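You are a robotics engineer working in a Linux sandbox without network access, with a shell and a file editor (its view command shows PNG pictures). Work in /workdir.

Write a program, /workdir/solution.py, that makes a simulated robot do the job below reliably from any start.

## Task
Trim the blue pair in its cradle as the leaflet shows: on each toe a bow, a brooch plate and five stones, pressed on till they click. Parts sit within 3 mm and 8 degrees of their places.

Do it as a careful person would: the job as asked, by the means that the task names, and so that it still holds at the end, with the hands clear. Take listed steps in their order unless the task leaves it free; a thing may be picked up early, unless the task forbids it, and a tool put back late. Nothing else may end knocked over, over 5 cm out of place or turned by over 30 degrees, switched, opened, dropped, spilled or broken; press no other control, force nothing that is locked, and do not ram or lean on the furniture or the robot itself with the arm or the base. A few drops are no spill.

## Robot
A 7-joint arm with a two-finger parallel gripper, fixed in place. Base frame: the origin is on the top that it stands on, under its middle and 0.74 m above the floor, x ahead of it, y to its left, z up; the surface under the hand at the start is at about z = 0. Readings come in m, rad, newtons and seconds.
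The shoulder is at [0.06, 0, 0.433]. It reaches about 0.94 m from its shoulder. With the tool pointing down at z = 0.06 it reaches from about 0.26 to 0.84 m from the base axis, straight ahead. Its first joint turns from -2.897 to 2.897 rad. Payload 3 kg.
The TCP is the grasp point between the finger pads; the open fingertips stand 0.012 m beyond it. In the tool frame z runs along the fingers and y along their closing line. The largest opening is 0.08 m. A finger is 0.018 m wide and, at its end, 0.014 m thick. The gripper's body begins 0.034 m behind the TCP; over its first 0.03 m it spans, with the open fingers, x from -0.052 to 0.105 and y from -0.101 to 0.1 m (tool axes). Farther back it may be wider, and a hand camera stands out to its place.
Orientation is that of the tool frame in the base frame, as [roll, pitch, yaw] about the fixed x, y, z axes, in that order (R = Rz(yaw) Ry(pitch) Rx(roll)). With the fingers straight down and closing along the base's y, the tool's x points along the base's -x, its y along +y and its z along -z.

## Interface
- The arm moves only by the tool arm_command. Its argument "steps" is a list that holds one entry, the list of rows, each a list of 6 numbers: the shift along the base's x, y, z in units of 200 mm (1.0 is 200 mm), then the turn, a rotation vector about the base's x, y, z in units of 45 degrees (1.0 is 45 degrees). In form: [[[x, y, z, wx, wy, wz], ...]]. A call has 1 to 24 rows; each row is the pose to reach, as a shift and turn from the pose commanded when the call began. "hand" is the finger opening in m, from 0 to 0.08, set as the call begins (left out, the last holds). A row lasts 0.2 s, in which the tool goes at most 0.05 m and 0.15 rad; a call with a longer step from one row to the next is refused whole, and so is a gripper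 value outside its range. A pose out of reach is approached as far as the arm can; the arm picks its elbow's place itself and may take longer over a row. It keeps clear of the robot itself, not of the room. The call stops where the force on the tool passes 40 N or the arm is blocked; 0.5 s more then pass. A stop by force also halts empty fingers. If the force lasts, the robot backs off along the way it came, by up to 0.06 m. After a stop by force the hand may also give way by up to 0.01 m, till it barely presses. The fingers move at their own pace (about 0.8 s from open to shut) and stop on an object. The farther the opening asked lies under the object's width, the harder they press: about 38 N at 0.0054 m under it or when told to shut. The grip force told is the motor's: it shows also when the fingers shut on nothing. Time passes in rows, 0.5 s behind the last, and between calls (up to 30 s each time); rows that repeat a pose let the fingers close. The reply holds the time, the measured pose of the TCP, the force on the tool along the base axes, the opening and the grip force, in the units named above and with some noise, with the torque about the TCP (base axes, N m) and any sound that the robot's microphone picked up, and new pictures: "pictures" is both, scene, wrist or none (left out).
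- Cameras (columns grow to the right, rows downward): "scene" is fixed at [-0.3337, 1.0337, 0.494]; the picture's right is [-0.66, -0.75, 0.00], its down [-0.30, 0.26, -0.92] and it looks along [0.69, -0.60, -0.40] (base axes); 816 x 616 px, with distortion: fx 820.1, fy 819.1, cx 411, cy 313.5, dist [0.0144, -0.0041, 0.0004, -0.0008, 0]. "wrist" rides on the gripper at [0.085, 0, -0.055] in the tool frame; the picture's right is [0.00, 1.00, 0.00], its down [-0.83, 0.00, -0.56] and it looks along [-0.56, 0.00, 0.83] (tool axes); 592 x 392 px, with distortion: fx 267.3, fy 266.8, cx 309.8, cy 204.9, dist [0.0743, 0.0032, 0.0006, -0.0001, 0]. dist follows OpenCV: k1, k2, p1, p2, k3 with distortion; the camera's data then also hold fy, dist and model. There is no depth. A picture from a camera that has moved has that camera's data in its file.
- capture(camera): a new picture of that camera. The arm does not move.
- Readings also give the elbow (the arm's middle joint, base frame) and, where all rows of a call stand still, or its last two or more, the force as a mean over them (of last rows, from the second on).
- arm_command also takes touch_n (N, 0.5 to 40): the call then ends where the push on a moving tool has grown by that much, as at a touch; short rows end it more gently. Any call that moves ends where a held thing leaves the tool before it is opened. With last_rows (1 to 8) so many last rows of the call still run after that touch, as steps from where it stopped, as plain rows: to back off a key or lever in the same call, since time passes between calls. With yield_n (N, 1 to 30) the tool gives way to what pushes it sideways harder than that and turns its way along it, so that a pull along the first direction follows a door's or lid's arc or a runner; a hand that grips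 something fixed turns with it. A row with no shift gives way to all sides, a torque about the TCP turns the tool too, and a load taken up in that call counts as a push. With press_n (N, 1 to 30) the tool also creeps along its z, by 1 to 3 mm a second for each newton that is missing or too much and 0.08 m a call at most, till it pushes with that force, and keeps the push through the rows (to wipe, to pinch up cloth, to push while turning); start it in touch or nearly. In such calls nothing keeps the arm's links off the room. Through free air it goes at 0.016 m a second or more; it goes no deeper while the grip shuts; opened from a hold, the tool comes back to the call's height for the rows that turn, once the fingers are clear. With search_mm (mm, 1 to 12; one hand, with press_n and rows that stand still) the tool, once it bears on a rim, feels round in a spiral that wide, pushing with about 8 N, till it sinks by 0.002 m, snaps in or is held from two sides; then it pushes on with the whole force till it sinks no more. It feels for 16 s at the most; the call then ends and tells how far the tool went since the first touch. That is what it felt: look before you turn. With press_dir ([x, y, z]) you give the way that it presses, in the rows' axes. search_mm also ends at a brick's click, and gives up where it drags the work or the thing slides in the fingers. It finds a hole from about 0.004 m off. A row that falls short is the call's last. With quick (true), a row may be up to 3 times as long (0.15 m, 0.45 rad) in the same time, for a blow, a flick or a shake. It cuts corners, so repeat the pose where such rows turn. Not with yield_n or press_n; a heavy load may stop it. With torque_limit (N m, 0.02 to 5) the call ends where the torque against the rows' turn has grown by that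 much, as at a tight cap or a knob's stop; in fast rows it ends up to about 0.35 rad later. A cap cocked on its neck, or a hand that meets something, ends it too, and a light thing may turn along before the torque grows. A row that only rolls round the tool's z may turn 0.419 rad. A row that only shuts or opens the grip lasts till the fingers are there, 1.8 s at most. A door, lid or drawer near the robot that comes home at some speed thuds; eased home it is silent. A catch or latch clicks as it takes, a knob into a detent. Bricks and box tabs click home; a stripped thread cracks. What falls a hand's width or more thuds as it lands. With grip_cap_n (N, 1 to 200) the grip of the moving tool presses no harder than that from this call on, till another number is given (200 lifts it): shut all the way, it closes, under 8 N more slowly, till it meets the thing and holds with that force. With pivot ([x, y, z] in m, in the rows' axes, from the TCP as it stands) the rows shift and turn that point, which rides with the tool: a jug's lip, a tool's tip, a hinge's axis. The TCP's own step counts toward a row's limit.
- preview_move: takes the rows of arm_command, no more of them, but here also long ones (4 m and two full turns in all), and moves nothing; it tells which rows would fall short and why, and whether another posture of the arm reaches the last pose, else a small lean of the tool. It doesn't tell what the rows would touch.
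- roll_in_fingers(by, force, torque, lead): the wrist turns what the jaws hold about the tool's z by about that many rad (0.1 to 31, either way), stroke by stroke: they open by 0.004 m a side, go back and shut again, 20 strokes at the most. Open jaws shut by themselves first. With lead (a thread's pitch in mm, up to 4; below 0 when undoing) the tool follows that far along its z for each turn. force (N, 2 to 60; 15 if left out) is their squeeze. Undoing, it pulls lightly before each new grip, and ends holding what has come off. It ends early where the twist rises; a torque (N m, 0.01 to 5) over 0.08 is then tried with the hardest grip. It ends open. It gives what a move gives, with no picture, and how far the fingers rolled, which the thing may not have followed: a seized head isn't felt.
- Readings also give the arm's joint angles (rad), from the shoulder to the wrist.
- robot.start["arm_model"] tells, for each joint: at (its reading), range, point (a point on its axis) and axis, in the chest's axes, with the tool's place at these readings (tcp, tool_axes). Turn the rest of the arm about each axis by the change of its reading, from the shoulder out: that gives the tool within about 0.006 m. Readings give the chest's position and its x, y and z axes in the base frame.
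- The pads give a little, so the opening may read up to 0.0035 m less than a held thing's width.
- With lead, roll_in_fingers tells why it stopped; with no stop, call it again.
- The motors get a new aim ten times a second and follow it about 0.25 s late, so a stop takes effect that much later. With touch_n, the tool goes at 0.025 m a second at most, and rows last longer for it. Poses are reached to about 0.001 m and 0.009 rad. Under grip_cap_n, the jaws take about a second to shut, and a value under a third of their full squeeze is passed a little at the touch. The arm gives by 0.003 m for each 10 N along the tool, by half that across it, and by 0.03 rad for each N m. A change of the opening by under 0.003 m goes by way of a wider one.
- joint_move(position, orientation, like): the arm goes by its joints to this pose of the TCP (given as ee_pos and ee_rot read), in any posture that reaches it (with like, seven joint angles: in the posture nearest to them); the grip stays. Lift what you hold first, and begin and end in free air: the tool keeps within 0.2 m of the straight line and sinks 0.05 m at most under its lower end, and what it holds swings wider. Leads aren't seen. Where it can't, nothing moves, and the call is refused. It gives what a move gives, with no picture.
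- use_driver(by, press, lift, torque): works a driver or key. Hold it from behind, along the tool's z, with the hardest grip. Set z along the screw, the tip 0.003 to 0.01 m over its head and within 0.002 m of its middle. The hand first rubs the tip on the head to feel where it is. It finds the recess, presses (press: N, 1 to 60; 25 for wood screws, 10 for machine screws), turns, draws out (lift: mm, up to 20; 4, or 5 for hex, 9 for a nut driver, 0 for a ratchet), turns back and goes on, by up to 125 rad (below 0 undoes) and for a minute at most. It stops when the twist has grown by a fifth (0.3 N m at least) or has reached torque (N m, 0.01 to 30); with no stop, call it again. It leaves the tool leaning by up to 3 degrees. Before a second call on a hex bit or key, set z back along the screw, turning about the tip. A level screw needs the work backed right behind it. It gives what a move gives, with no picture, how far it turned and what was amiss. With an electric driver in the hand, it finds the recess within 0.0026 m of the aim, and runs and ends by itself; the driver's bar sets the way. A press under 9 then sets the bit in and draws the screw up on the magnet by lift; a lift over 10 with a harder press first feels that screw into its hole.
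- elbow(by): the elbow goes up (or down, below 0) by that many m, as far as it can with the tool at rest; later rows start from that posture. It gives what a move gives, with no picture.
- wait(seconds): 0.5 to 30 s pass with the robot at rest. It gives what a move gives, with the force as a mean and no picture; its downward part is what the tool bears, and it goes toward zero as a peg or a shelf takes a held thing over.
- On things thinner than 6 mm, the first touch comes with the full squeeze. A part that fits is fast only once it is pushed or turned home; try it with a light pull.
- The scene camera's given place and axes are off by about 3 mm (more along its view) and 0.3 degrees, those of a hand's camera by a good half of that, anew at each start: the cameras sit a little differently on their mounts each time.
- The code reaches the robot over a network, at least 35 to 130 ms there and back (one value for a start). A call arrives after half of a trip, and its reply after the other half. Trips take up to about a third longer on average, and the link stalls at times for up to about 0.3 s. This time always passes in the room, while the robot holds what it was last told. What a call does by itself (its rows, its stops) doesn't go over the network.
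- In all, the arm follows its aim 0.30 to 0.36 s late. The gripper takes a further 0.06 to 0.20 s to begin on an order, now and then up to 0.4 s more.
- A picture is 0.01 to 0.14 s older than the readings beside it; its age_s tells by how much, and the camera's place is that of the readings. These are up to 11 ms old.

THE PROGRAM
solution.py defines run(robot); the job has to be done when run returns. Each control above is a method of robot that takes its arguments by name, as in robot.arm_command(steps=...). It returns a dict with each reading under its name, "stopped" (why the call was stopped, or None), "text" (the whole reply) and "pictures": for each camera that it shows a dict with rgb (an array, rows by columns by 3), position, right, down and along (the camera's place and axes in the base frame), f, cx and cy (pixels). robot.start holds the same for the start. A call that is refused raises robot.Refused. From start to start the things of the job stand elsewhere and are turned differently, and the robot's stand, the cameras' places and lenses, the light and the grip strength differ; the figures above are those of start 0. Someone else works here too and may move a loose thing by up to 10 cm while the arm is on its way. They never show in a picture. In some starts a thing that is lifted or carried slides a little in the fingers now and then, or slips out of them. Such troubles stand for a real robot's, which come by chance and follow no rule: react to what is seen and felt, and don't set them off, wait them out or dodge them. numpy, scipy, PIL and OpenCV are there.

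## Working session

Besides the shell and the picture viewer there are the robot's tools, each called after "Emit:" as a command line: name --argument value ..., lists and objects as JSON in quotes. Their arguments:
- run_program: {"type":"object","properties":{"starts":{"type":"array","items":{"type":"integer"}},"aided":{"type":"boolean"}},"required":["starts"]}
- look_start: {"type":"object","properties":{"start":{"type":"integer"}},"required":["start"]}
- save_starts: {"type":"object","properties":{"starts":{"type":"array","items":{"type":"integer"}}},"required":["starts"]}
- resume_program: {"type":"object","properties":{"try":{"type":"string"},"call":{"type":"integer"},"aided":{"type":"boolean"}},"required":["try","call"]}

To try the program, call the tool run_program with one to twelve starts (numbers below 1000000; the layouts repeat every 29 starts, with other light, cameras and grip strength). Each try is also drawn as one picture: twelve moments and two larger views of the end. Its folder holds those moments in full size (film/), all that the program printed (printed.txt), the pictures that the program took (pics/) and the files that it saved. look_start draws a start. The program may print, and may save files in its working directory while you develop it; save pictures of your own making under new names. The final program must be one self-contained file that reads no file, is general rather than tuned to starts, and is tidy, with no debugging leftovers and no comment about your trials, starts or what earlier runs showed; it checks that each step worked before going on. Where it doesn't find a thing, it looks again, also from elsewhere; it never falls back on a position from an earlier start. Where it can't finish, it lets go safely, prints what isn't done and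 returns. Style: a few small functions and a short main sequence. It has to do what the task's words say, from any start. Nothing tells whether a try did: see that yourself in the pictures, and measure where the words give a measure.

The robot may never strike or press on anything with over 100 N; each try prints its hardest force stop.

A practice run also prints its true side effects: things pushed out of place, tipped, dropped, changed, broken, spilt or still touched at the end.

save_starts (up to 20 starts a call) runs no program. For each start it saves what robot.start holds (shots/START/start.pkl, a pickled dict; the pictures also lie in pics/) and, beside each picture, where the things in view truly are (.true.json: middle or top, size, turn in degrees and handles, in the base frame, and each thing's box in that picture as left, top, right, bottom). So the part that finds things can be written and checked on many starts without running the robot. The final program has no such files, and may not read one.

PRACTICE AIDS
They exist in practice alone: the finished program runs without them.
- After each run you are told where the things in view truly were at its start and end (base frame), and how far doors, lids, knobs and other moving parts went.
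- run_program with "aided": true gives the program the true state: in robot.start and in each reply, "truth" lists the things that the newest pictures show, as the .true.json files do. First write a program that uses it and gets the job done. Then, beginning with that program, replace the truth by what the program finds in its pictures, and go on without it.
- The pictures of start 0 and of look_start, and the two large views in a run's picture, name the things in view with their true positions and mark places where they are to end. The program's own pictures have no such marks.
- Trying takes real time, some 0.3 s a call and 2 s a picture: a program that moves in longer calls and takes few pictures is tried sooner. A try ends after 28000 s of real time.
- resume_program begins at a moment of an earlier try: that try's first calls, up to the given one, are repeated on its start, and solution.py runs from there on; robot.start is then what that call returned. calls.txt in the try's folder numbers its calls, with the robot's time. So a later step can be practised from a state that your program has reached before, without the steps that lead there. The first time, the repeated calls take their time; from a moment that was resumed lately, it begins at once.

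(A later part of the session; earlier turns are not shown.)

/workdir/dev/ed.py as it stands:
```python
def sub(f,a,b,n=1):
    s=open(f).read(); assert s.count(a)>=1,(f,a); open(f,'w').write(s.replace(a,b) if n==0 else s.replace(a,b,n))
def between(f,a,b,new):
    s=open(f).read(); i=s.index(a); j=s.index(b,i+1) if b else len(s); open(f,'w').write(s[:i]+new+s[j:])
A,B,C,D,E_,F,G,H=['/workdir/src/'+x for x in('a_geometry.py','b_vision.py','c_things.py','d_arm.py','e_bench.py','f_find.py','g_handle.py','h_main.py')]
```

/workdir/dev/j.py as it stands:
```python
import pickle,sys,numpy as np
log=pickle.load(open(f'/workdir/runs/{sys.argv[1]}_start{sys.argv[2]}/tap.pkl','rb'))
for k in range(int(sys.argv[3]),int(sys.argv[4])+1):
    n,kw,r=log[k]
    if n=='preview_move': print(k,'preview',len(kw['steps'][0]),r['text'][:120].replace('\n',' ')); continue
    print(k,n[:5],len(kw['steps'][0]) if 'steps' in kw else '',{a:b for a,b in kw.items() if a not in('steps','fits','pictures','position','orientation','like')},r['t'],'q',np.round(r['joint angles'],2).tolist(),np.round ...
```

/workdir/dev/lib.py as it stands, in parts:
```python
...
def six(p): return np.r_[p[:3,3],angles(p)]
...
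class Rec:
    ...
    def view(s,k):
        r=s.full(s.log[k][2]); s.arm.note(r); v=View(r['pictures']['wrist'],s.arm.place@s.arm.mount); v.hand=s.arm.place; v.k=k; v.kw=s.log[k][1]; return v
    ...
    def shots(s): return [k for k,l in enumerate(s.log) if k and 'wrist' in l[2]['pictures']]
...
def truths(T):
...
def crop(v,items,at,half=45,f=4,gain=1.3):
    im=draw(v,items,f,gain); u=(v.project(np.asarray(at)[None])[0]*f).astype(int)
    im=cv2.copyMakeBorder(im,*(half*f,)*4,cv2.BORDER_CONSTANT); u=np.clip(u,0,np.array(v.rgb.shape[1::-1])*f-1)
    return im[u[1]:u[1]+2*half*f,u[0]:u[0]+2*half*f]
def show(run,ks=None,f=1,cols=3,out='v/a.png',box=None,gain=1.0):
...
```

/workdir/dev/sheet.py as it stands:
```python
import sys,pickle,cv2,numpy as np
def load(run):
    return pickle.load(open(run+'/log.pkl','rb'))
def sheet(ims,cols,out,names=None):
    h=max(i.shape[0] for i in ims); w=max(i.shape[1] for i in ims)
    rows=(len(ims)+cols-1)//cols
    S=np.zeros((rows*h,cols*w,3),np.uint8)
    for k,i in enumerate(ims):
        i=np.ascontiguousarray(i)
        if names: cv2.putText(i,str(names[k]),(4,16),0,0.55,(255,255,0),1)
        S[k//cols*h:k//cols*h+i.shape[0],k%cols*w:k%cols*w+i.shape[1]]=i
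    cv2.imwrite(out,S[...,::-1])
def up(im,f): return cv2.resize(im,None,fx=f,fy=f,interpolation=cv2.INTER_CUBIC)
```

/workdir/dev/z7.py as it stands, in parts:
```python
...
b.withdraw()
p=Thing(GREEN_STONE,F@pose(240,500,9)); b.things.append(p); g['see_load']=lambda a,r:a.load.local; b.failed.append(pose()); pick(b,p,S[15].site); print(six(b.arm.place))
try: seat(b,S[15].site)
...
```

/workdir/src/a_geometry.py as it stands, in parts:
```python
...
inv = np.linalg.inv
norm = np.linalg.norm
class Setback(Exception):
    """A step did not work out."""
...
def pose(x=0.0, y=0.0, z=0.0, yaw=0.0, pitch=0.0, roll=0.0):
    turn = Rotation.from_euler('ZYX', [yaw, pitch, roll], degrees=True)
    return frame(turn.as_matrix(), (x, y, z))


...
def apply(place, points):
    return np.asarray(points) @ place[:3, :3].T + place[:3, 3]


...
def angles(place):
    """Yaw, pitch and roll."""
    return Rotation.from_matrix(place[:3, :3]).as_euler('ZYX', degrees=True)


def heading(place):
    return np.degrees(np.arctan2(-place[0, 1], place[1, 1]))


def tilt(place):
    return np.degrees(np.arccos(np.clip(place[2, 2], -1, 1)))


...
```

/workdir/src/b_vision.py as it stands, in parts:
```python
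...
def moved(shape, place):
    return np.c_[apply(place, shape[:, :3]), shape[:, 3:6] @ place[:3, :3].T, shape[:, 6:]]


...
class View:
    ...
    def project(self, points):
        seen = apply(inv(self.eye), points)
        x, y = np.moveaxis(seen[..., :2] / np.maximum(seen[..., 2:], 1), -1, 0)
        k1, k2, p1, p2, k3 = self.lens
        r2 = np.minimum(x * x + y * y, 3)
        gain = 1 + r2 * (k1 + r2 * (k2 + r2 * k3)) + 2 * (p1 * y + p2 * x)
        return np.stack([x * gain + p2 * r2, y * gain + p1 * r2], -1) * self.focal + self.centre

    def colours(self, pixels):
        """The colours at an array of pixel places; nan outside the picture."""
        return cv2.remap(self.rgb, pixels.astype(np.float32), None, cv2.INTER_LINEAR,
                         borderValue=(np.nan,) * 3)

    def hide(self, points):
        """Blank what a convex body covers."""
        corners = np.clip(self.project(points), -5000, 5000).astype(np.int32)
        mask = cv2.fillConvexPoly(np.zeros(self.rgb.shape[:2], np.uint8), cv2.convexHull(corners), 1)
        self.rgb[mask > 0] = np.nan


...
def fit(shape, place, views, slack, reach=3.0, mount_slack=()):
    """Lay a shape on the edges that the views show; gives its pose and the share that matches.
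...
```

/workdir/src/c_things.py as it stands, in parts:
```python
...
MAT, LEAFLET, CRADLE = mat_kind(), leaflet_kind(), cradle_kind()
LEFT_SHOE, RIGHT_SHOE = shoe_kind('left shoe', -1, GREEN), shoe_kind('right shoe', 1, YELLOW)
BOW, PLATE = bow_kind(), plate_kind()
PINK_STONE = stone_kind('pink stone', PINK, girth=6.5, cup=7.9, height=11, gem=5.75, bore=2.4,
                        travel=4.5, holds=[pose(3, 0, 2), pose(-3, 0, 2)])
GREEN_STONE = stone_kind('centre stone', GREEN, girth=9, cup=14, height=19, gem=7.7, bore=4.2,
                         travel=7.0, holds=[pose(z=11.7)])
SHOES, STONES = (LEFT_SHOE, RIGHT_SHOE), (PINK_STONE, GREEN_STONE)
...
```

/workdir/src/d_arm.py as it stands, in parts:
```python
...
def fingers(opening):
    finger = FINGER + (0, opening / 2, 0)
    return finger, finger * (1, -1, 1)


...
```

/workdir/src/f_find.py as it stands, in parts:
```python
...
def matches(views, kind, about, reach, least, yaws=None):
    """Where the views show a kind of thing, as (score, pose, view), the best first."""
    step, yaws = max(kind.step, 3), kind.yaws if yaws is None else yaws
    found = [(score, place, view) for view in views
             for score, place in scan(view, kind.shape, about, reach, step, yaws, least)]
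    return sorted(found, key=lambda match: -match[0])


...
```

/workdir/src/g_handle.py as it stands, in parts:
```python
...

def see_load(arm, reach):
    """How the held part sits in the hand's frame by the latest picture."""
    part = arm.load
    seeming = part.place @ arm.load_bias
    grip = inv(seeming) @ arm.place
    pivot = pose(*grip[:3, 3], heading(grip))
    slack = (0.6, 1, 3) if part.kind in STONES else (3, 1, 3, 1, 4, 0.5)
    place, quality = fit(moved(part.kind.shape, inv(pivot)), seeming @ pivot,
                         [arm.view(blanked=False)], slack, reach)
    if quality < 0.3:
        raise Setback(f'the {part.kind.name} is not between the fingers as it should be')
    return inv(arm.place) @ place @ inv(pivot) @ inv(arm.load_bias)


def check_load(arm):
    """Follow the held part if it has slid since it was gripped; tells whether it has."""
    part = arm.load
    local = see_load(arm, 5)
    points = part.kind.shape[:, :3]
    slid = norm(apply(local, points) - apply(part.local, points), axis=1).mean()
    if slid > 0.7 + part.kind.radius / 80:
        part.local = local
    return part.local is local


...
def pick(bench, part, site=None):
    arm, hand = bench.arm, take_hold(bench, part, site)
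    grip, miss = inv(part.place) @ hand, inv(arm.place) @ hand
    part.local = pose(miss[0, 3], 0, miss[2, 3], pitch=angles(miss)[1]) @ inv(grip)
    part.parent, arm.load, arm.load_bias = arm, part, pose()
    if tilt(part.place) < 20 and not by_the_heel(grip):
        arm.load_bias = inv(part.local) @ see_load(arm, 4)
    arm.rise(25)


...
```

```bash
cd /workdir; python3 - <<'EOF'
import sys; sys.path.insert(0,'/workdir/dev')
from lib import *
show('029_start62',[107,111,114,117,137,140],f=3,cols=3,out='v/a.png',box=(200,200,420,370))
show('029_start64',[198,204,211],f=2,cols=3,out='v/b.png',box=(150,130,450,392))
EOF
python3 dev/j.py 029 64 198 212
```

```text
198 arm_c 14 {'hand': 0.08} 416.9 q [0.08, 0.63, -0.0, 2.4, 0.03, 0.1, 0.04] [522.8, 30.5, 58.6] F [0.0, 0.3, 0.1] w 0.0798  
199 preview 12 every row is in reach
200 preview 12 every row is in reach
201 arm_c 14 {'hand': 0.028} 431.4 q [0.16, 0.65, -0.07, 2.39, -0.38, 0.32, -0.32] [474.0, 30.2, 38.9] F [-0.5, -0.4, 0.0] w 0.0282  
202 arm_c 4 {'touch_n': 4} 432.9 q [0.16, 0.69, -0.08, 2.37, -0.38, 0.3, -0.31] [473.9, 30.2, 26.0] F [-0.6, -0.2, 0.4] w 0.0282  
203 arm_c 3 {} 434.3 q [0.16, 0.69, -0.08, 2.37, -0.39, 0.3, -0.31] [474.0, 29.1, 25.8] F [0.4, 0.4, -0.3] w 0.0282  
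204 arm_c 2 {'hand': 0.0} 435.8 q [0.16, 0.69, -0.08, 2.37, -0.39, 0.3, -0.31] [474.0, 29.1, 25.8] F [-0.2, 0.8, 0.1] w 0.0117  
205 arm_c 2 {} 437.0 q [0.16, 0.69, -0.08, 2.37, -0.39, 0.3, -0.31] [474.0, 29.1, 25.8] F [-0.1, 0.2, -0.1] w 0.0117  
206 arm_c 4 {} 438.6 q [0.15, 0.62, -0.07, 2.4, -0.38, 0.34, -0.33] [475.0, 29.2, 49.7] F [0.0, -0.7, 0.7] w 0.0117  
207 preview 10 every row is in reach
208 arm_c 12 {} 442.3 q [-0.29, 0.3, -0.02, 2.82, 0.01, 0.02, -0.31] [394.2, -109.1, 120.7] F [1.1, -0.1, -0.3] w 0.0117  
209 preview 7 every row is in reach
210 preview 7 every row is in reach
211 arm_c 9 {} 446.0 q [-0.12, 0.28, -0.22, 2.86, -0.11, 0.25, -0.21] [321.8, -106.8, 108.4] F [-0.5, -0.7, 0.5] w 0.0117  
212 preview 3 every row is in reach
```

View /workdir/v/a.png

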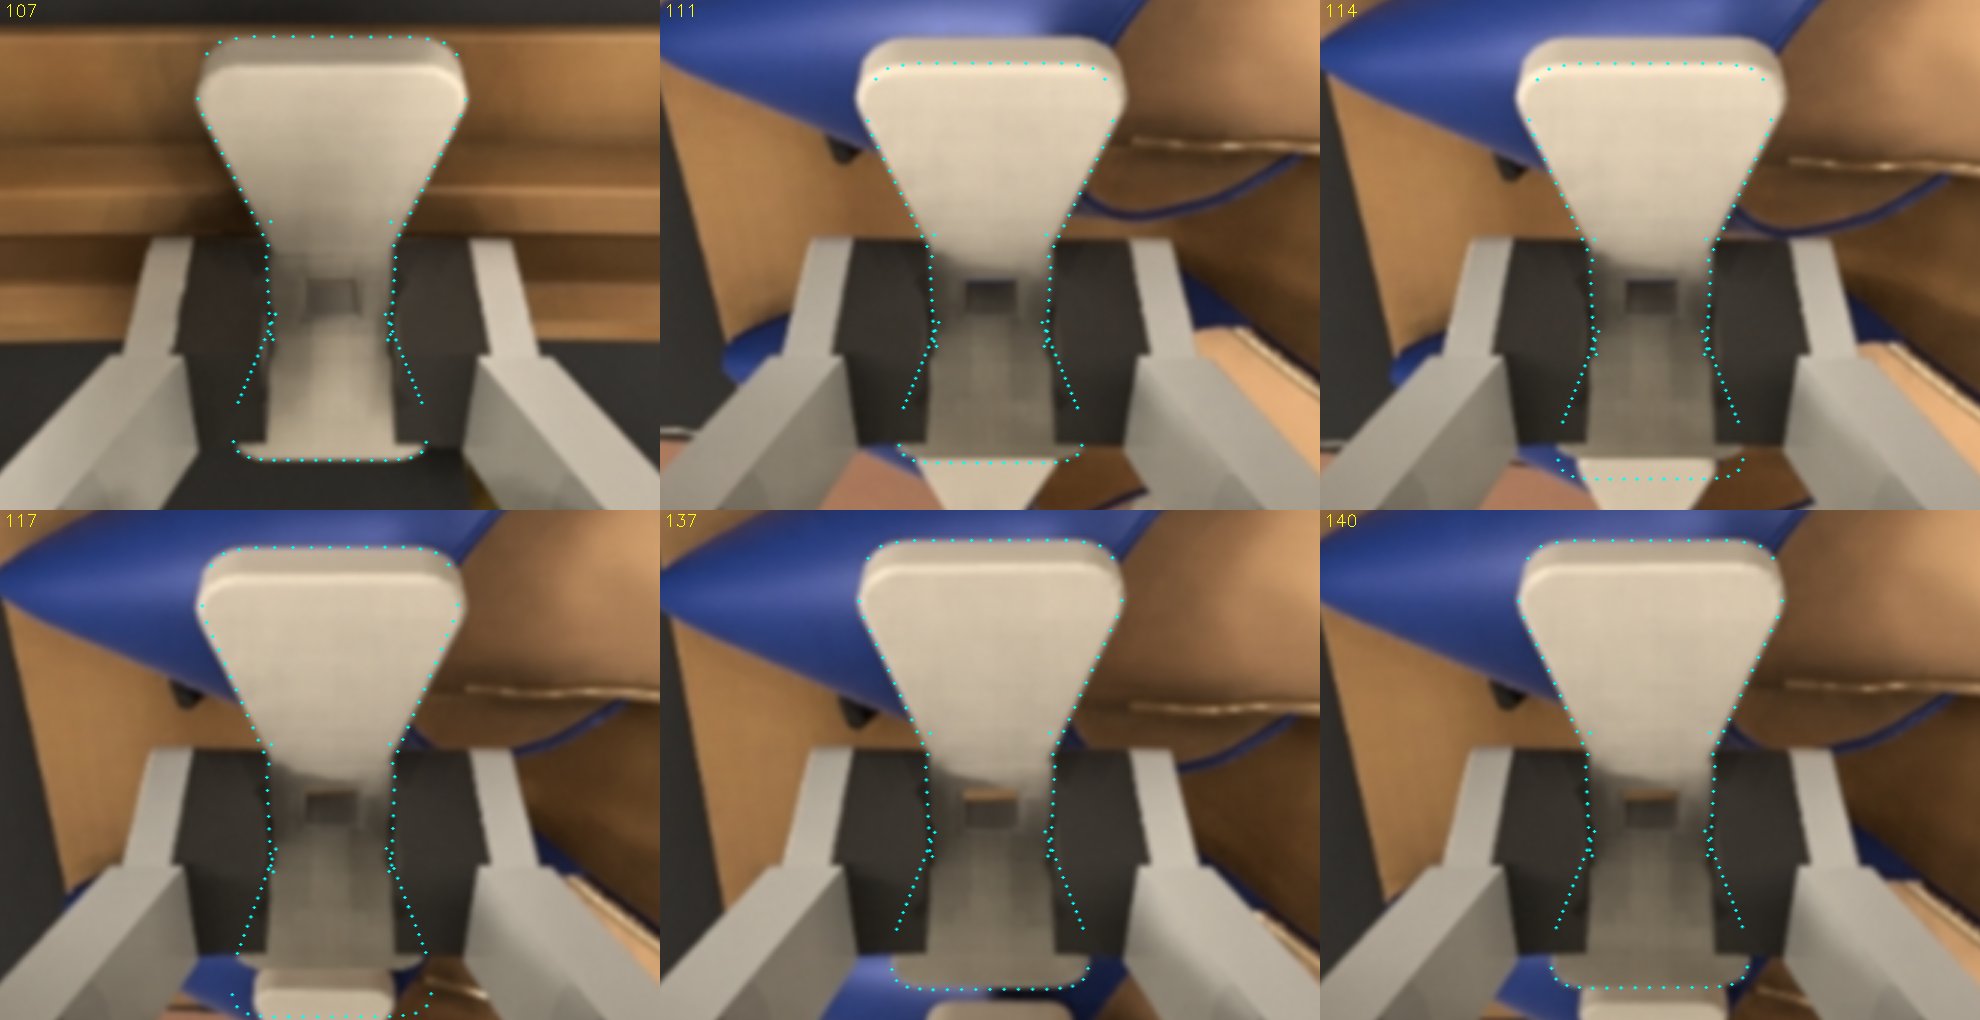

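View /workdir/v/b.png

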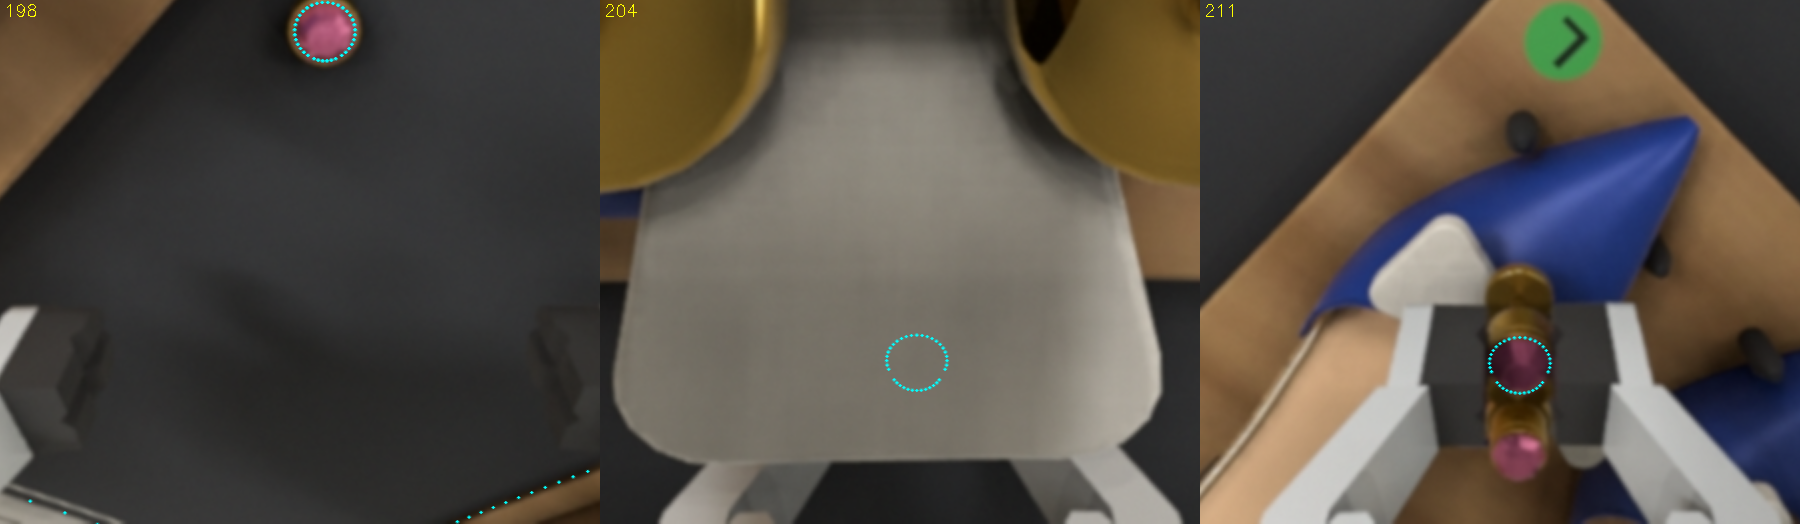

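```bash
cd /workdir; cat > dev/z15.py <<'EOF'
import sys; sys.path.insert(0,'/workdir/dev')
from lib import *
import warnings; warnings.simplefilter('ignore')
names={len(k.shape):k for k in (LEFT_SHOE,BOW,PLATE,PINK_STONE,GREEN_STONE)}
stat={}
for run in sys.argv[1:]:
    r=Rec(run)
    for k,l in enumerate(r.log):
        for who,shape,p0,p1,q,eye in l[1].get('fits',[]):
            if who!='see_load' or 'wrist' not in l[2]['pictures']: continue
            v=r.view(k); v.eye=eye; shape=shape.astype(float); stone=len(shape)==len(PINK_STONE.shape) or len(shape)==len(GREEN_STONE.shape)
            kind=names.get(len(shape)); nm=kind.name[:5] if kind else 'shoe'
            slack=(0.6,1,3) if stone else (3,1,3,1,4,0.5)
            f=[fit(shape,p0,[v],slack,re) for re in (1.5,5)]
            d=[norm(apply(x[0],shape[:,:3])-apply(p0,shape[:,:3]),axis=1).mean() for x in f]
            dd=norm(apply(f[0][0],shape[:,:3])-apply(f[1][0],shape[:,:3]),axis=1).mean()
            stat.setdefault(nm,[]).append(q)
            if dd>0.8: print(run[:3],run[9:],k,nm,'pick' if l[1].get('hand')==0 else 'seat','narrow %.1f q%.2f | wide %.1f q%.2f'%(d[0],f[0][1],d[1],f[1][1]),six(inv(p0)@f[1][0]),flush=True)
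print({k:(len(v),np.percentile(v,[1,10,50]).round(2).tolist()) for k,v in stat.items()})
EOF
python3 dev/z15.py $(ls runs | grep -E "^029_") > /tmp/a.txt & python3 dev/z15.py $(ls runs | grep -E "^02[345]_") > /tmp/b.txt; wait; cat /tmp/a.txt /tmp/b.txt
```

```text
029 58 154 brooc pick narrow 2.7 q0.68 | wide 1.5 q0.61 [ 0.2  0.4  1.4 -0.4 -1.5 -0.1]
029 62 63 brooc seat narrow 0.7 q0.80 | wide 0.7 q0.89 [-0.2  0.4 -0.3 -0.3 -0.   0.4]
029 62 111 bow seat narrow 0.6 q0.58 | wide 8.1 q0.62 [ 6.9 -0.  -4.1  0.2 -1.2 -0. ]
029 62 114 bow seat narrow 0.2 q0.61 | wide 1.3 q0.55 [ 0.2  0.   0.   0.  -2.5 -0.1]
029 62 117 bow seat narrow 1.2 q0.54 | wide 7.4 q0.44 [-6.3  0.   4.2  0.2 -3.7 -0.1]
029 76 131 brooc pick narrow 2.2 q0.90 | wide 2.2 q0.79 [ 1.4  0.7  1.4  0.4 -1.   0.3]
029 77 140 brooc pick narrow 1.3 q0.88 | wide 1.2 q0.69 [ 0.8  0.6  0.5  0.6 -0.6  0.3]
{'brooc': (84, [0.57, 0.75, 0.86]), 'bow': (44, [0.49, 0.61, 0.73]), 'centr': (207, [0.72, 0.86, 0.97])}
023 37 56 brooc pick narrow 1.6 q0.71 | wide 1.6 q0.89 [ 0.1 -0.4 -0.5  0.5  1.1  0.3]
023 40 63 brooc pick narrow 1.9 q0.77 | wide 1.6 q0.91 [-0.7  0.7  0.1 -0.4  0.9 -0.2]
023 40 141 brooc pick narrow 2.0 q0.90 | wide 1.7 q0.65 [ 1.4  0.7  0.5  0.2 -0.7  0.5]
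024 40 65 brooc pick narrow 2.0 q0.70 | wide 1.5 q0.94 [-0.1  0.7  0.3 -0.2  0.9 -0.3]
025 34 65 centr pick narrow 1.8 q0.50 | wide 2.1 q0.39 [ 0.1 -0.6  2.   0.   0.   0. ]
025 40 159 brooc pick narrow 2.6 q0.90 | wide 2.2 q0.70 [2.  0.6 0.5 0.1 0.  0.4]
025 46 153 brooc pick narrow 2.6 q0.60 | wide 2.0 q0.57 [ 1.4  0.5  0.7 -0.7 -2.3 -0.1]
025 50 144 brooc pick narrow 2.8 q0.68 | wide 1.4 q0.65 [ 0.5  0.3  1.1  0.3 -1.6 -0.2]
025 57 155 brooc pick narrow 1.3 q0.83 | wide 1.2 q0.73 [ 1.3  0.2  0.5 -0.3  2.6 -0.1]
{'centr': (322, [0.65, 0.86, 0.97]), 'brooc': (158, [0.58, 0.75, 0.86]), 'bow': (64, [0.64, 0.69, 0.74])}
```

```bash
cd /workdir; python3 - <<'EOF'
import sys; sys.path.insert(0,'/workdir/dev')
from ed import *
between(G,'def see_load(','def check_load(','''def see_load(arm):
    """How the held part sits in the hand's frame by the latest picture."""
    part = arm.load
    seeming = part.place @ arm.load_bias
    grip = inv(seeming) @ arm.place
    pivot = pose(*grip[:3, 3], heading(grip))
    slack = (0.6, 1, 3) if part.kind in STONES else (3, 1, 3, 1, 4, 0.5)
    near, far = (fit(moved(part.kind.shape, inv(pivot)), seeming @ pivot, [arm.view(blanked=False)],
                     slack, reach) for reach in (1.5, 5))
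    place, quality = far if far[1] > near[1] + 0.1 else near
    if quality < 0.3:
        raise Setback(f'the {part.kind.name} is not between the fingers as it should be')
    return inv(arm.place) @ place @ inv(pivot) @ inv(arm.load_bias)


''')
sub(G,'see_load(arm, 5)','see_load(arm)'); sub(G,'see_load(arm, 4)','see_load(arm)')
sub('/workdir/dev/z7.py','lambda a,r:a.load.local','lambda a:a.load.local')
EOF
ls runs | sed 's/_.*//' | uniq -c | tr '\n' ' '; echo; for d in runs/0{1[4-9],2[0-5],28,29}_*; do [ -f $d/out.txt ] || continue; n=$(grep -c " pick (" $d/out.txt); s=$(grep -E "SETBACK.*(left the tool|slipped)" $d/out.txt | cut -d' ' -f1 | tr -d '[' | tr '\n' ' '); [ -n "$s" ] && { echo "$d picks $n slips at $s"; grep -B4 -E "SETBACK.*(left the tool|slipped)" $d/out.txt | grep -E "locate|left the tool; the commanded pose is  |pick \(" | cut -c1-150; }; done; cat runs/0{1[4-9],2[0-5],28,29}_*/out.txt | grep -c " pick ("
```

```text
      1 003       1 004       3 005       1 006       1 007       2 008       1 009       8 010       1 011       4 012       1 013       4 015       4 016       6 017       1 018       1 019       1 020      10 021       3 022       8 023       9 024       9 025      10 026       1 027      12 028      10 029 
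runs/016_start30 picks 5 slips at 61 83 
[54 136] locate ('right shoe', [578.2, 20.5, 4.2, 173.1, -2.1, 3.1]) 
[61 147]     . stopped in row 5: the held thing left the tool; the commanded pose is  [] z 65.1 F [-0.2, -0.2, 0.3] w 0.0
[77 188] locate ('right shoe', [580.4, 22.5, 2.2, 174.8, -2.8, 2.2]) 
[83 199]     . stopped in row 5: the held thing left the tool; the commanded pose is  [] z 63.2 F [0.2, -1.2, 0.3] w 0.0
runs/017_start30 picks 5 slips at 151 
[142 326] locate ('bow', [482.3, -196.1, 9.0, -0.6, 0.0, 0.0]) 
[148 335] pick ([0.0, 0.1, 13.8, -90.0, 0.4, 0.0], 'w', 15.0, 'polar', [-25.0, 465.0, 48.0, -66.0, 0.0, -0.0], 'grip', 25.2) 
[151 345]     . stopped in row 7: the held thing left the tool; the commanded pose is  ['heard: thud'] z 147.9 F [-0.6, 1.2, -0.4] w 0.0
runs/017_start33 picks 18 slips at 220 313 
[210 495] locate ('pink stone', [398.3, -336.6, 9.0, -0.0, 0.0, 0.0]) (2s)
[218 517] pick ([3.6, 2.1, 15.1, -150.0, 0.1, 0.0], 'w', 11.8, 'polar', [-44.0, 477.0, 49.0, -105.0, 0.0, 0.0], 'grip', 26.1) (8s)
[310 740] pick ([-1.3, 2.2, 14.5, 120.0, -0.1, 0.0], 'w', 12.3, 'polar', [-20.0, 494.0, 48.0, 140.0, -0.0, 0.0], 'grip', 25.6) (5s)
[313 749]     . stopped in row 2: the held thing left the tool; the commanded pose is  [] z 218.7 F [1.0, 0.5, 0.1] w 0.0
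runs/017_start34 picks 5 slips at 138 
[129 341] locate ('right shoe', [451.7, -77.0, 9.0, 91.3, 0.0, 0.0]) 
[136 354] pick ([87.7, 3.3, 33.6, -0.8, -0.2, 0.0], 'w', 49.2, 'polar', [2.0, 386.0, 68.0, 89.0, -0.0, 0.0], 'grip', 32.1) 
[138 359]     . stopped in row 9: the held thing left the tool; the commanded pose is  ['heard: thud'] z 241.6 F [-0.9, -0.1, -0.4] w 0.0
runs/021_start42 picks 2 slips at 58 
[50 158] locate ('left shoe', [321.1, -169.9, 9.0, 5.2, 0.0, 0.0]) 
[56 169] pick ([86.1, -3.3, 34.3, 0.8, -0.1, 0.0], 'w', 49.8, 'polar', [-26.0, 384.0, 68.0, 32.0, -0.0, -0.0], 'grip', 26.6) 
[58 172]     . stopped in row 9: the held thing left the tool; the commanded pose is  [] z 184.6 F [-0.1, 0.6, 0.6] w 0.0
runs/023_start34 picks 17 slips at 36 173 
[33 124] pick ([4.8, 2.8, 16.4, 30.0, -21.9, 0.0], 'w', 12.1, 'polar', [43.0, 603.0, 50.0, -13.0, -22.0, -0.0], 'grip', 33.0) (9s)
[168 384] locate ('brooch plate', [446.2, 630.1, 21.0, 0.1, 0.0, 0.0]) 
[173 395]     . stopped in row 5: the held thing left the tool; the commanded pose is  [] z 55.8 F [-0.2, 0.3, 0.4] w 0.0
runs/023_start37 picks 16 slips at 247 
[239 483] locate ('pink stone', [230.6, 367.4, 9.0, 0.0, 0.0, 0.0]) 
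[245 495] pick ([3.2, -0.0, 13.8, -0.0, -0.2, 0.0], 'w', 11.8, 'polar', [65.0, 406.0, 49.0, -65.0, -0.0, 0.0], 'grip', 25.7) (3s)
runs/023_start56 picks 17 slips at 69 
[66 160] pick ([85.2, -3.3, 33.0, 0.8, 0.2, -0.0], 'w', 49.7, 'polar', [-61.0, 462.0, 63.0, 14.0, 4.0, -1.0], 'grip', 41.5) 
runs/025_start34 picks 20 slips at 129 
[127 347] pick ([85.1, -3.3, 32.1, 0.8, -0.1, -0.0], 'w', 49.8, 'polar', [-18.0, 367.0, 67.0, 8.0, -0.0, -0.0], 'grip', 32.5) 
[129 350]     . stopped in row 8: the held thing left the tool; the commanded pose is  [] z 72.9 F [-0.1, 1.2, 0.1] w 0.0
runs/025_start37 picks 18 slips at 359 
[351 683] locate ('pink stone', [305.4, 638.8, 9.0, 0.0, 0.0, 0.0]) 
[357 695] pick ([-1.0, -1.8, 14.4, 60.0, 0.1, -0.0], 'w', 12.4, 'polar', [69.0, 683.0, 48.0, -9.0, 0.0, 0.0], 'grip', 25.3) (3s)
runs/025_start42 picks 20 slips at 62 217 
[60 164] pick ([86.1, 3.3, 32.4, -0.8, -0.1, 0.0], 'w', 49.8, 'polar', [0.0, 339.0, 66.0, -1.0, -0.0, 0.0], 'grip', 26.6) 
[62 166]     . stopped in row 8: the held thing left the tool; the commanded pose is  [] z 102.9 F [-0.5, 0.2, 0.5] w 0.0
[207 442] locate ('pink stone', [204.0, 447.8, 9.0, 0.0, 0.0, 0.0]) 
[214 455] pick ([-0.7, -2.7, 14.2, 75.0, 0.2, 0.0], 'w', 12.3, 'polar', [72.0, 467.0, 48.0, 3.0, 0.0, 0.0], 'grip', 26.6) 
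runs/029_start58 picks 18 slips at 112 158 
[105 246] locate ('brooch plate', [373.0, 680.4, 21.0, 0.1, 0.0, 0.0]) 
[110 254] pick ([-0.8, -0.0, 9.7, -0.0, -0.1, 0.0], 'w', 36.5, 'polar', [65.0, 749.0, 56.0, -65.0, -0.0, -0.0], 'grip', 31.5) 
[112 257]     . stopped in row 7: the held thing left the tool; the commanded pose is  [] z 80.4 F [0.9, 0.4, 0.2] w 0.0
[146 346] locate ('brooch plate', [446.9, 679.8, 21.0, 0.2, 0.0, 0.0]) 
[155 361] pick ([0.3, 0.3, 11.8, 45.0, -22.4, -0.0], 'w', 47.8, 'polar', [60.0, 783.0, 58.0, -15.0, -22.0, -0.0], 'grip', 31.8) 
726
```

```bash
cd /workdir; cat dev/inject2.py; python3 - <<'EOF'
import sys; sys.path.insert(0,'/workdir/dev')
from lib import *
ims=[];names=[]
for run,nm in (('026_start32','bow'),('026_start12','bow'),('026_start20','bow'),('026_start18','plate'),('026_start10','plate')):
    r=Rec(run); ks=r.shots()
    T=[t for t in r.log[ks[-1]][2].get('truth',[]) if nm in t['name']]
    print(run,[(np.round(1000*np.array(t['centre'])),t['yaw'],np.round(1000*np.array(t['foot_top_z'])),) for t in T])
    T=[t for t in T if abs(t['centre'][2]*1000-(24 if nm=='bow' else 25))>1.5 and abs(t['centre'][2]*1000-(75 if nm=='bow' else 82))>1.5]
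    if not T: continue
    c=1000*np.array(T[0]['centre']); best=[]
    for k in ks[-25:]:
        v=r.view(k); u=v.project(c[None])[0]; d=norm(v.eye[:3,3]-c)
        if 30<u[0]<560 and 30<u[1]<280: best.append((d,k))
    for d,k in sorted(best)[:2]:
        v=r.view(k); h=int(min(110,70*267/d)); ims.append(cv2.resize(crop(v,[],c,h,3,1.2),(420,420))); names.append(f'{run[9:]}:{k} d{d:.0f}')
sheet(ims,4,'v/a.png',names); print(T[0] if T else '')
EOF
```

```text
_rng = np.random.default_rng()
_P = {'left shoe': 0.3, 'right shoe': 0.3, 'bow': 0.6, 'brooch plate': 0.6, 'pink stone': 0.08, 'centre stone': 0.15}
_drops = {}; _pops = []
_travel = Arm.travel
def _tr(self, path, opening=None, picture=False):
    if self.load and picture and len(path) > 6 and _drops.get(self.load.kind.name, 0) < 3 and _rng.random() < _P[self.load.kind.name]:
        k = int(_rng.integers(1, len(path) - 1)); _drops[self.load.kind.name] = _drops.get(self.load.kind.name, 0) + 1
        self.follow(path[:k]); _say('DROP', self.load.kind.name, _six(self.load.place))
        self.follow(path[k:k + 2], min(80, self.width + 4)); self.grip(0); self.mind_load()
        path = path[k + 1:]
    _travel(self, path, opening, picture)
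Arm.travel = _tr
_po = press_on
def press_on(arm, kind, hand):
    _po(arm, kind, hand)
    if kind in STONES and kind not in _pops and _rng.random() < (0.1 if kind is PINK_STONE else 0.5):
        _pops.append(kind); a = arm.aim; n = arm.clicks
        for h in (1.5, 2.5, 3.5):
            if arm.clicks == n: arm.follow([raised(a, h)] * 3)
        arm.follow([raised(a, 1.5)] * 2); _say('POP', kind.name, arm.clicks - n)
026_start32 [(array([332.,  46.,  75.]), -172.0, array([72., 78.])), (array([344.,  96.,  47.]), 175.0, array([26., 69.]))]
026_start12 [(array([278., 228.,  50.]), -60.0, array([26., 73.])), (array([277., 180.,  75.]), -99.0, array([71., 79.]))]
026_start20 [(array([471.,  97.,  44.]), -141.0, array([26., 62.])), (array([412., -37.,  75.]), -135.0, array([72., 78.]))]
026_start18 [(array([459., -12.,  36.]), 143.0, array([24., 49.])), (array([413., -39.,  82.]), -45.0, array([78., 85.]))]
026_start10 [(array([316., 165.,  82.]), 0.0, array([78., 85.])), (array([423., 512.,  21.]), -70.0, array([ 9., 32.]))]
{'name': 'gold brooch plate', 'centre': [0.423, 0.512, 0.021], 'size': [0.04, 0.04, 0.008], 'yaw': -70.0, 'tilt': 24, 'foot_top_z': [0.009, 0.032]}
```

View /workdir/v/a.png

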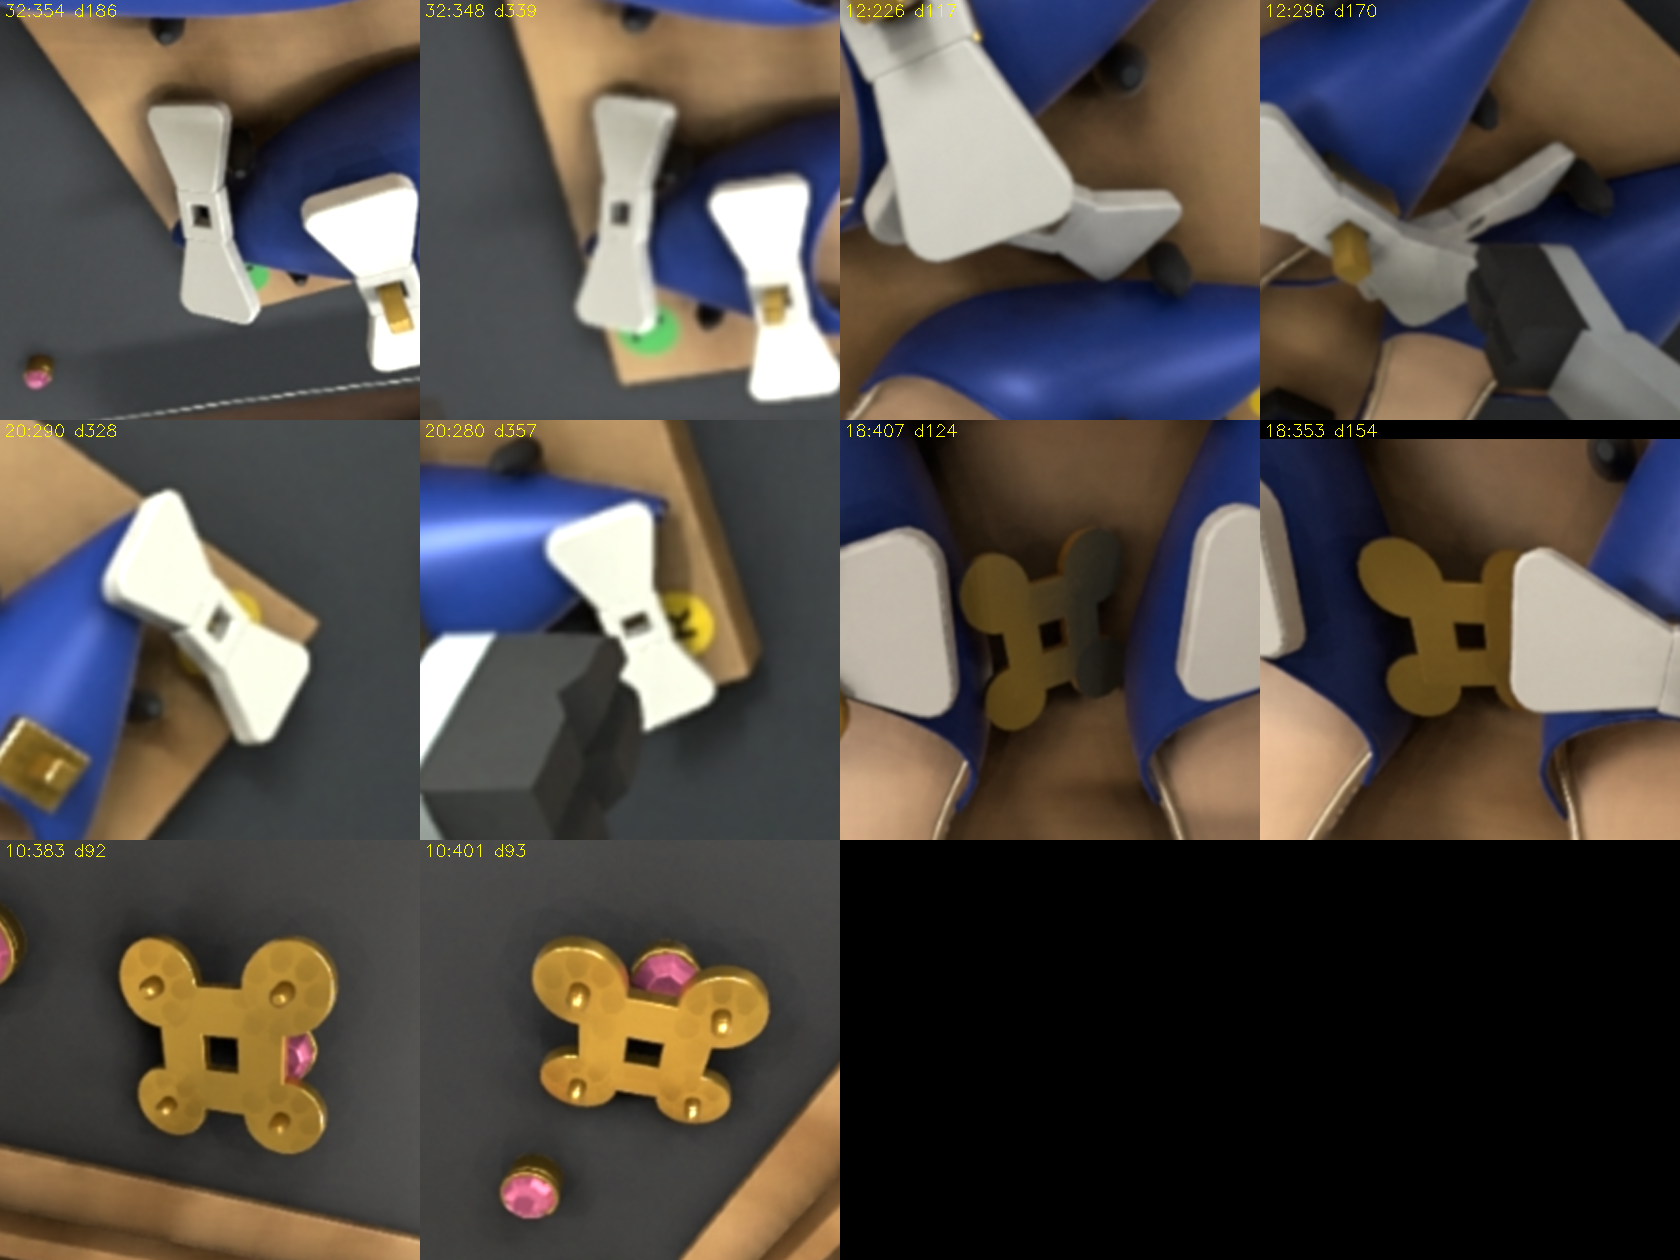

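```bash
cd /workdir; cat runs/02[3459]_*/out.txt | grep -E "sightings \[\('(bow|brooc)" | sed -E "s/.*sightings \[\('([a-z]*).*\], [0-9]+, ([0-9.]+)\).*/\1 \2/" | sort | awk '{a[$1]=a[$1]" "$2} END{for(k in a) print k, substr(a[k],1,110)}'
cat > dev/z16.py <<'EOF'
import sys; sys.path.insert(0,'/workdir/dev')
from lib import *
import warnings; warnings.simplefilter('ignore')
def tilted(views,kind,about,reach):
    seeds=[]
    for score,place,view in matches(views,kind,about,reach,0.25)[:4]:
        ray=(view.eye[:3,3]-place[:3,3]); ray/=ray[2]
        seeds+=[pose(*ray*h)@place@pose(0,0,0,0,p,r) for h in (-10,0,10,20) for p,r in ((0,0),(30,0),(-30,0),(0,30),(0,-30))]
    F=[fit(kind.shape,s,views,(5,5,5,8,12,12),7) for s in seeds]
    F=[fit(kind.shape,p,views,(3,3,3,5,8,8),4) for p,q in sorted(F,key=lambda f:-f[1])[:8]]
    return sorted(F,key=lambda f:-f[1])
ims=[];names=[]
for run,kind,ks,c,fl in (('026_start32',BOW,(354,348),(344,96,47),27),('026_start12',BOW,(226,296),(278,228,50),27),('026_start20',BOW,(290,280),(471,97,44),27),('026_start18',PLATE,(407,353),(459,-12,36),27),('026_start10',PLATE,(383,401),(423,512,21),9)):
    r=Rec(run); V=[]
    for k in ks:
        v=r.view(k)
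        if r.log[k][1].get('fits'): v.eye=r.log[k][1]['fits'][-1][5]
        for p in fingers(80): v.hide(apply(v.hand,p))
        for t in truths(r.log[k][2]['truth']):
            if t.kind in(BOW,) and t.place[2,3]>70:
                for cs in apply(t.place,t.kind.corners): v.hide(cs)
        V.append(v)
    t=time.process_time(); F=tilted(V,kind,pose(c[0]+10,c[1]-10,fl+12),(50,50))
    print(run,c,[(t.get('tilt')) for t in r.log[ks[0]][2]['truth'] if t.get('tilt')],f'{time.process_time()-t:.0f}s')
    for p,q in F[:3]: print('   ',apply(p,(0,0,3.5)),angles(p),round(tilt(p)),round(q,2))
    for v in V:
        d=norm(v.eye[:3,3]-c); v.rgb=np.nan_to_num(v.rgb); ims.append(cv2.resize(crop(v,[(kind.shape,F[0][0])],np.array(c),int(min(110,60*267/d)),3,1.2),(330,330))); names.append(run[9:])
sheet(ims,5,'v/a.png',names)
EOF
python3 dev/z16.py
```

```text
bow  1.83 1.86 1.86 1.89 1.9 1.91 1.92 1.93 1.93 1.93 1.93 1.93 1.94 1.94 1.94 1.94 1.94 1.94 1.94 1.94 1.95 1.95 
brooc  1.7 1.7 1.72 1.73 1.74 1.74 1.75 1.76 1.76 1.76 1.77 1.77 1.77 1.77 1.78 1.78 1.78 1.79 1.79 1.79 1.8 1.8 1.8
026_start32 (344, 96, 47) [147] 4s
    [343.6  96.6  48. ] [93.8 24.9 20.8] 32 0.83
    [343.9  96.5  48.3] [93.7 25.1 20.5] 32 0.83
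    [343.9  96.5  48.3] [93.7 25.2 20.4] 32 0.83
026_start12 (278, 228, 50) [32, 1] 4s
    [277.6 228.3  49.7] [ 27.1   7.5 -29.7] 31 0.97
    [277.6 228.3  49.7] [ 27.    7.5 -29.7] 31 0.97
    [277.6 228.4  49.6] [ 27.1   7.5 -29.7] 31 0.97
026_start20 (471, 97, 44) [28] 4s
    [469.   96.5  43.4] [135.2  23.   16.6] 28 0.93
    [469.   96.5  43.4] [135.2  23.   16.6] 28 0.93
    [469.   96.5  43.3] [135.2  23.   16.6] 28 0.92
026_start18 (459, -12, 36) [152] 2s
    [460.6 -10.4  41.2] [53.3 31.2 -0.1] 31 0.57
    [460.7 -10.4  41.3] [53.3 31.3 -0. ] 31 0.57
    [460.6 -10.4  41.3] [53.3 31.3 -0.1] 31 0.56
026_start10 (423, 512, 21) [24] 3s
    [422.9 512.2  21.4] [19.5 24.1  0. ] 24 0.74
    [422.9 512.3  21.4] [19.6 24.1  0.3] 24 0.73
    [422.9 512.3  21.3] [19.5 24.   0. ] 24 0.71
```

View /workdir/v/a.png

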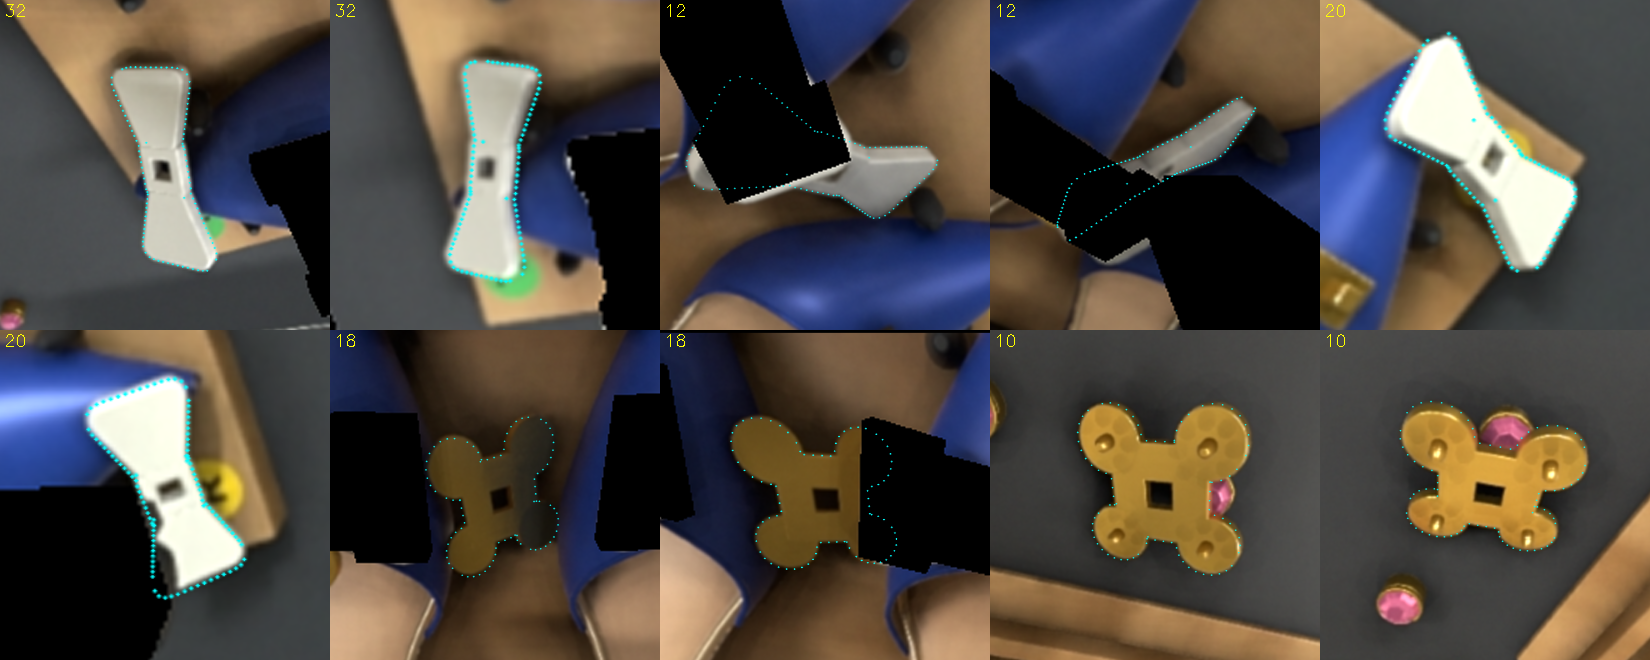

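```bash
cd /workdir; cat > dev/z17.py <<'EOF'
import sys; sys.path.insert(0,'/workdir/dev')
from lib import *
# visual hull of the seated toes
r=Rec('029_start70'); ks=[k for k in r.shots() if k>95]
T=[t for t in truths(r.log[ks[-1]][2]['truth']) if t.kind is CRADLE][0].place
xs=np.arange(-72,-8,2.); ys=np.arange(-40,41,1.); zs=np.arange(0,50,1.)
G=np.stack(np.meshgrid(xs,ys,zs,indexing='ij'),-1).reshape(-1,len(zs),3)
eye0=None
for side in (-55.8,55.8):
    P=apply(T@pose(-57.5,side,18),G); vote=np.zeros(P.shape[:2]); n=0
    for k in ks:
        v=r.view(k)
        if r.log[k][1].get('fits'): v.eye=r.log[k][1]['fits'][-1][5]
        else: continue
        if norm(v.eye[:3,3]-P[0,0])>330: continue
        for p in fingers(r.arm.width+6): v.hide(apply(v.hand,p))
        c=v.colours(v.project(P)); wood=(c[...,0]>1.25*c[...,2]+5)&(c[...,1]<0.85*c[...,0])|((np.ptp(c,axis=-1)<10)&(c.max(-1)<70))
        vote+=wood; n+=1
    H=(vote<=3).reshape(len(xs),len(ys),len(zs))
    print(n,[(int(x),int(np.abs(ys[h[:,4:].any(1)]).max()) if h[:,4:].any() else 0,int(zs[h.any(0)].max()) if h.any() else 0) for x,h in zip(xs,H)][::2])
EOF
python3 dev/z17.py
```

```text
57 [(-72, 0, 0), (-68, 5, 12), (-64, 40, 18), (-60, 40, 21), (-56, 40, 25), (-52, 40, 29), (-48, 40, 33), (-44, 40, 39), (-40, 18, 43), (-36, 20, 49), (-32, 22, 49), (-28, 24, 49), (-24, 22, 49), (-20, 23, 49), (-16, 31, 49), (-12, 36, 49)]
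65 [(-72, 0, 0), (-68, 5, 14), (-64, 38, 19), (-60, 40, 23), (-56, 40, 27), (-52, 40, 29), (-48, 30, 32), (-44, 16, 36), (-40, 18, 38), (-36, 19, 39), (-32, 21, 40), (-28, 22, 45), (-24, 25, 47), (-20, 26, 47), (-16, 34, 49), (-12, 36, 49)]
```

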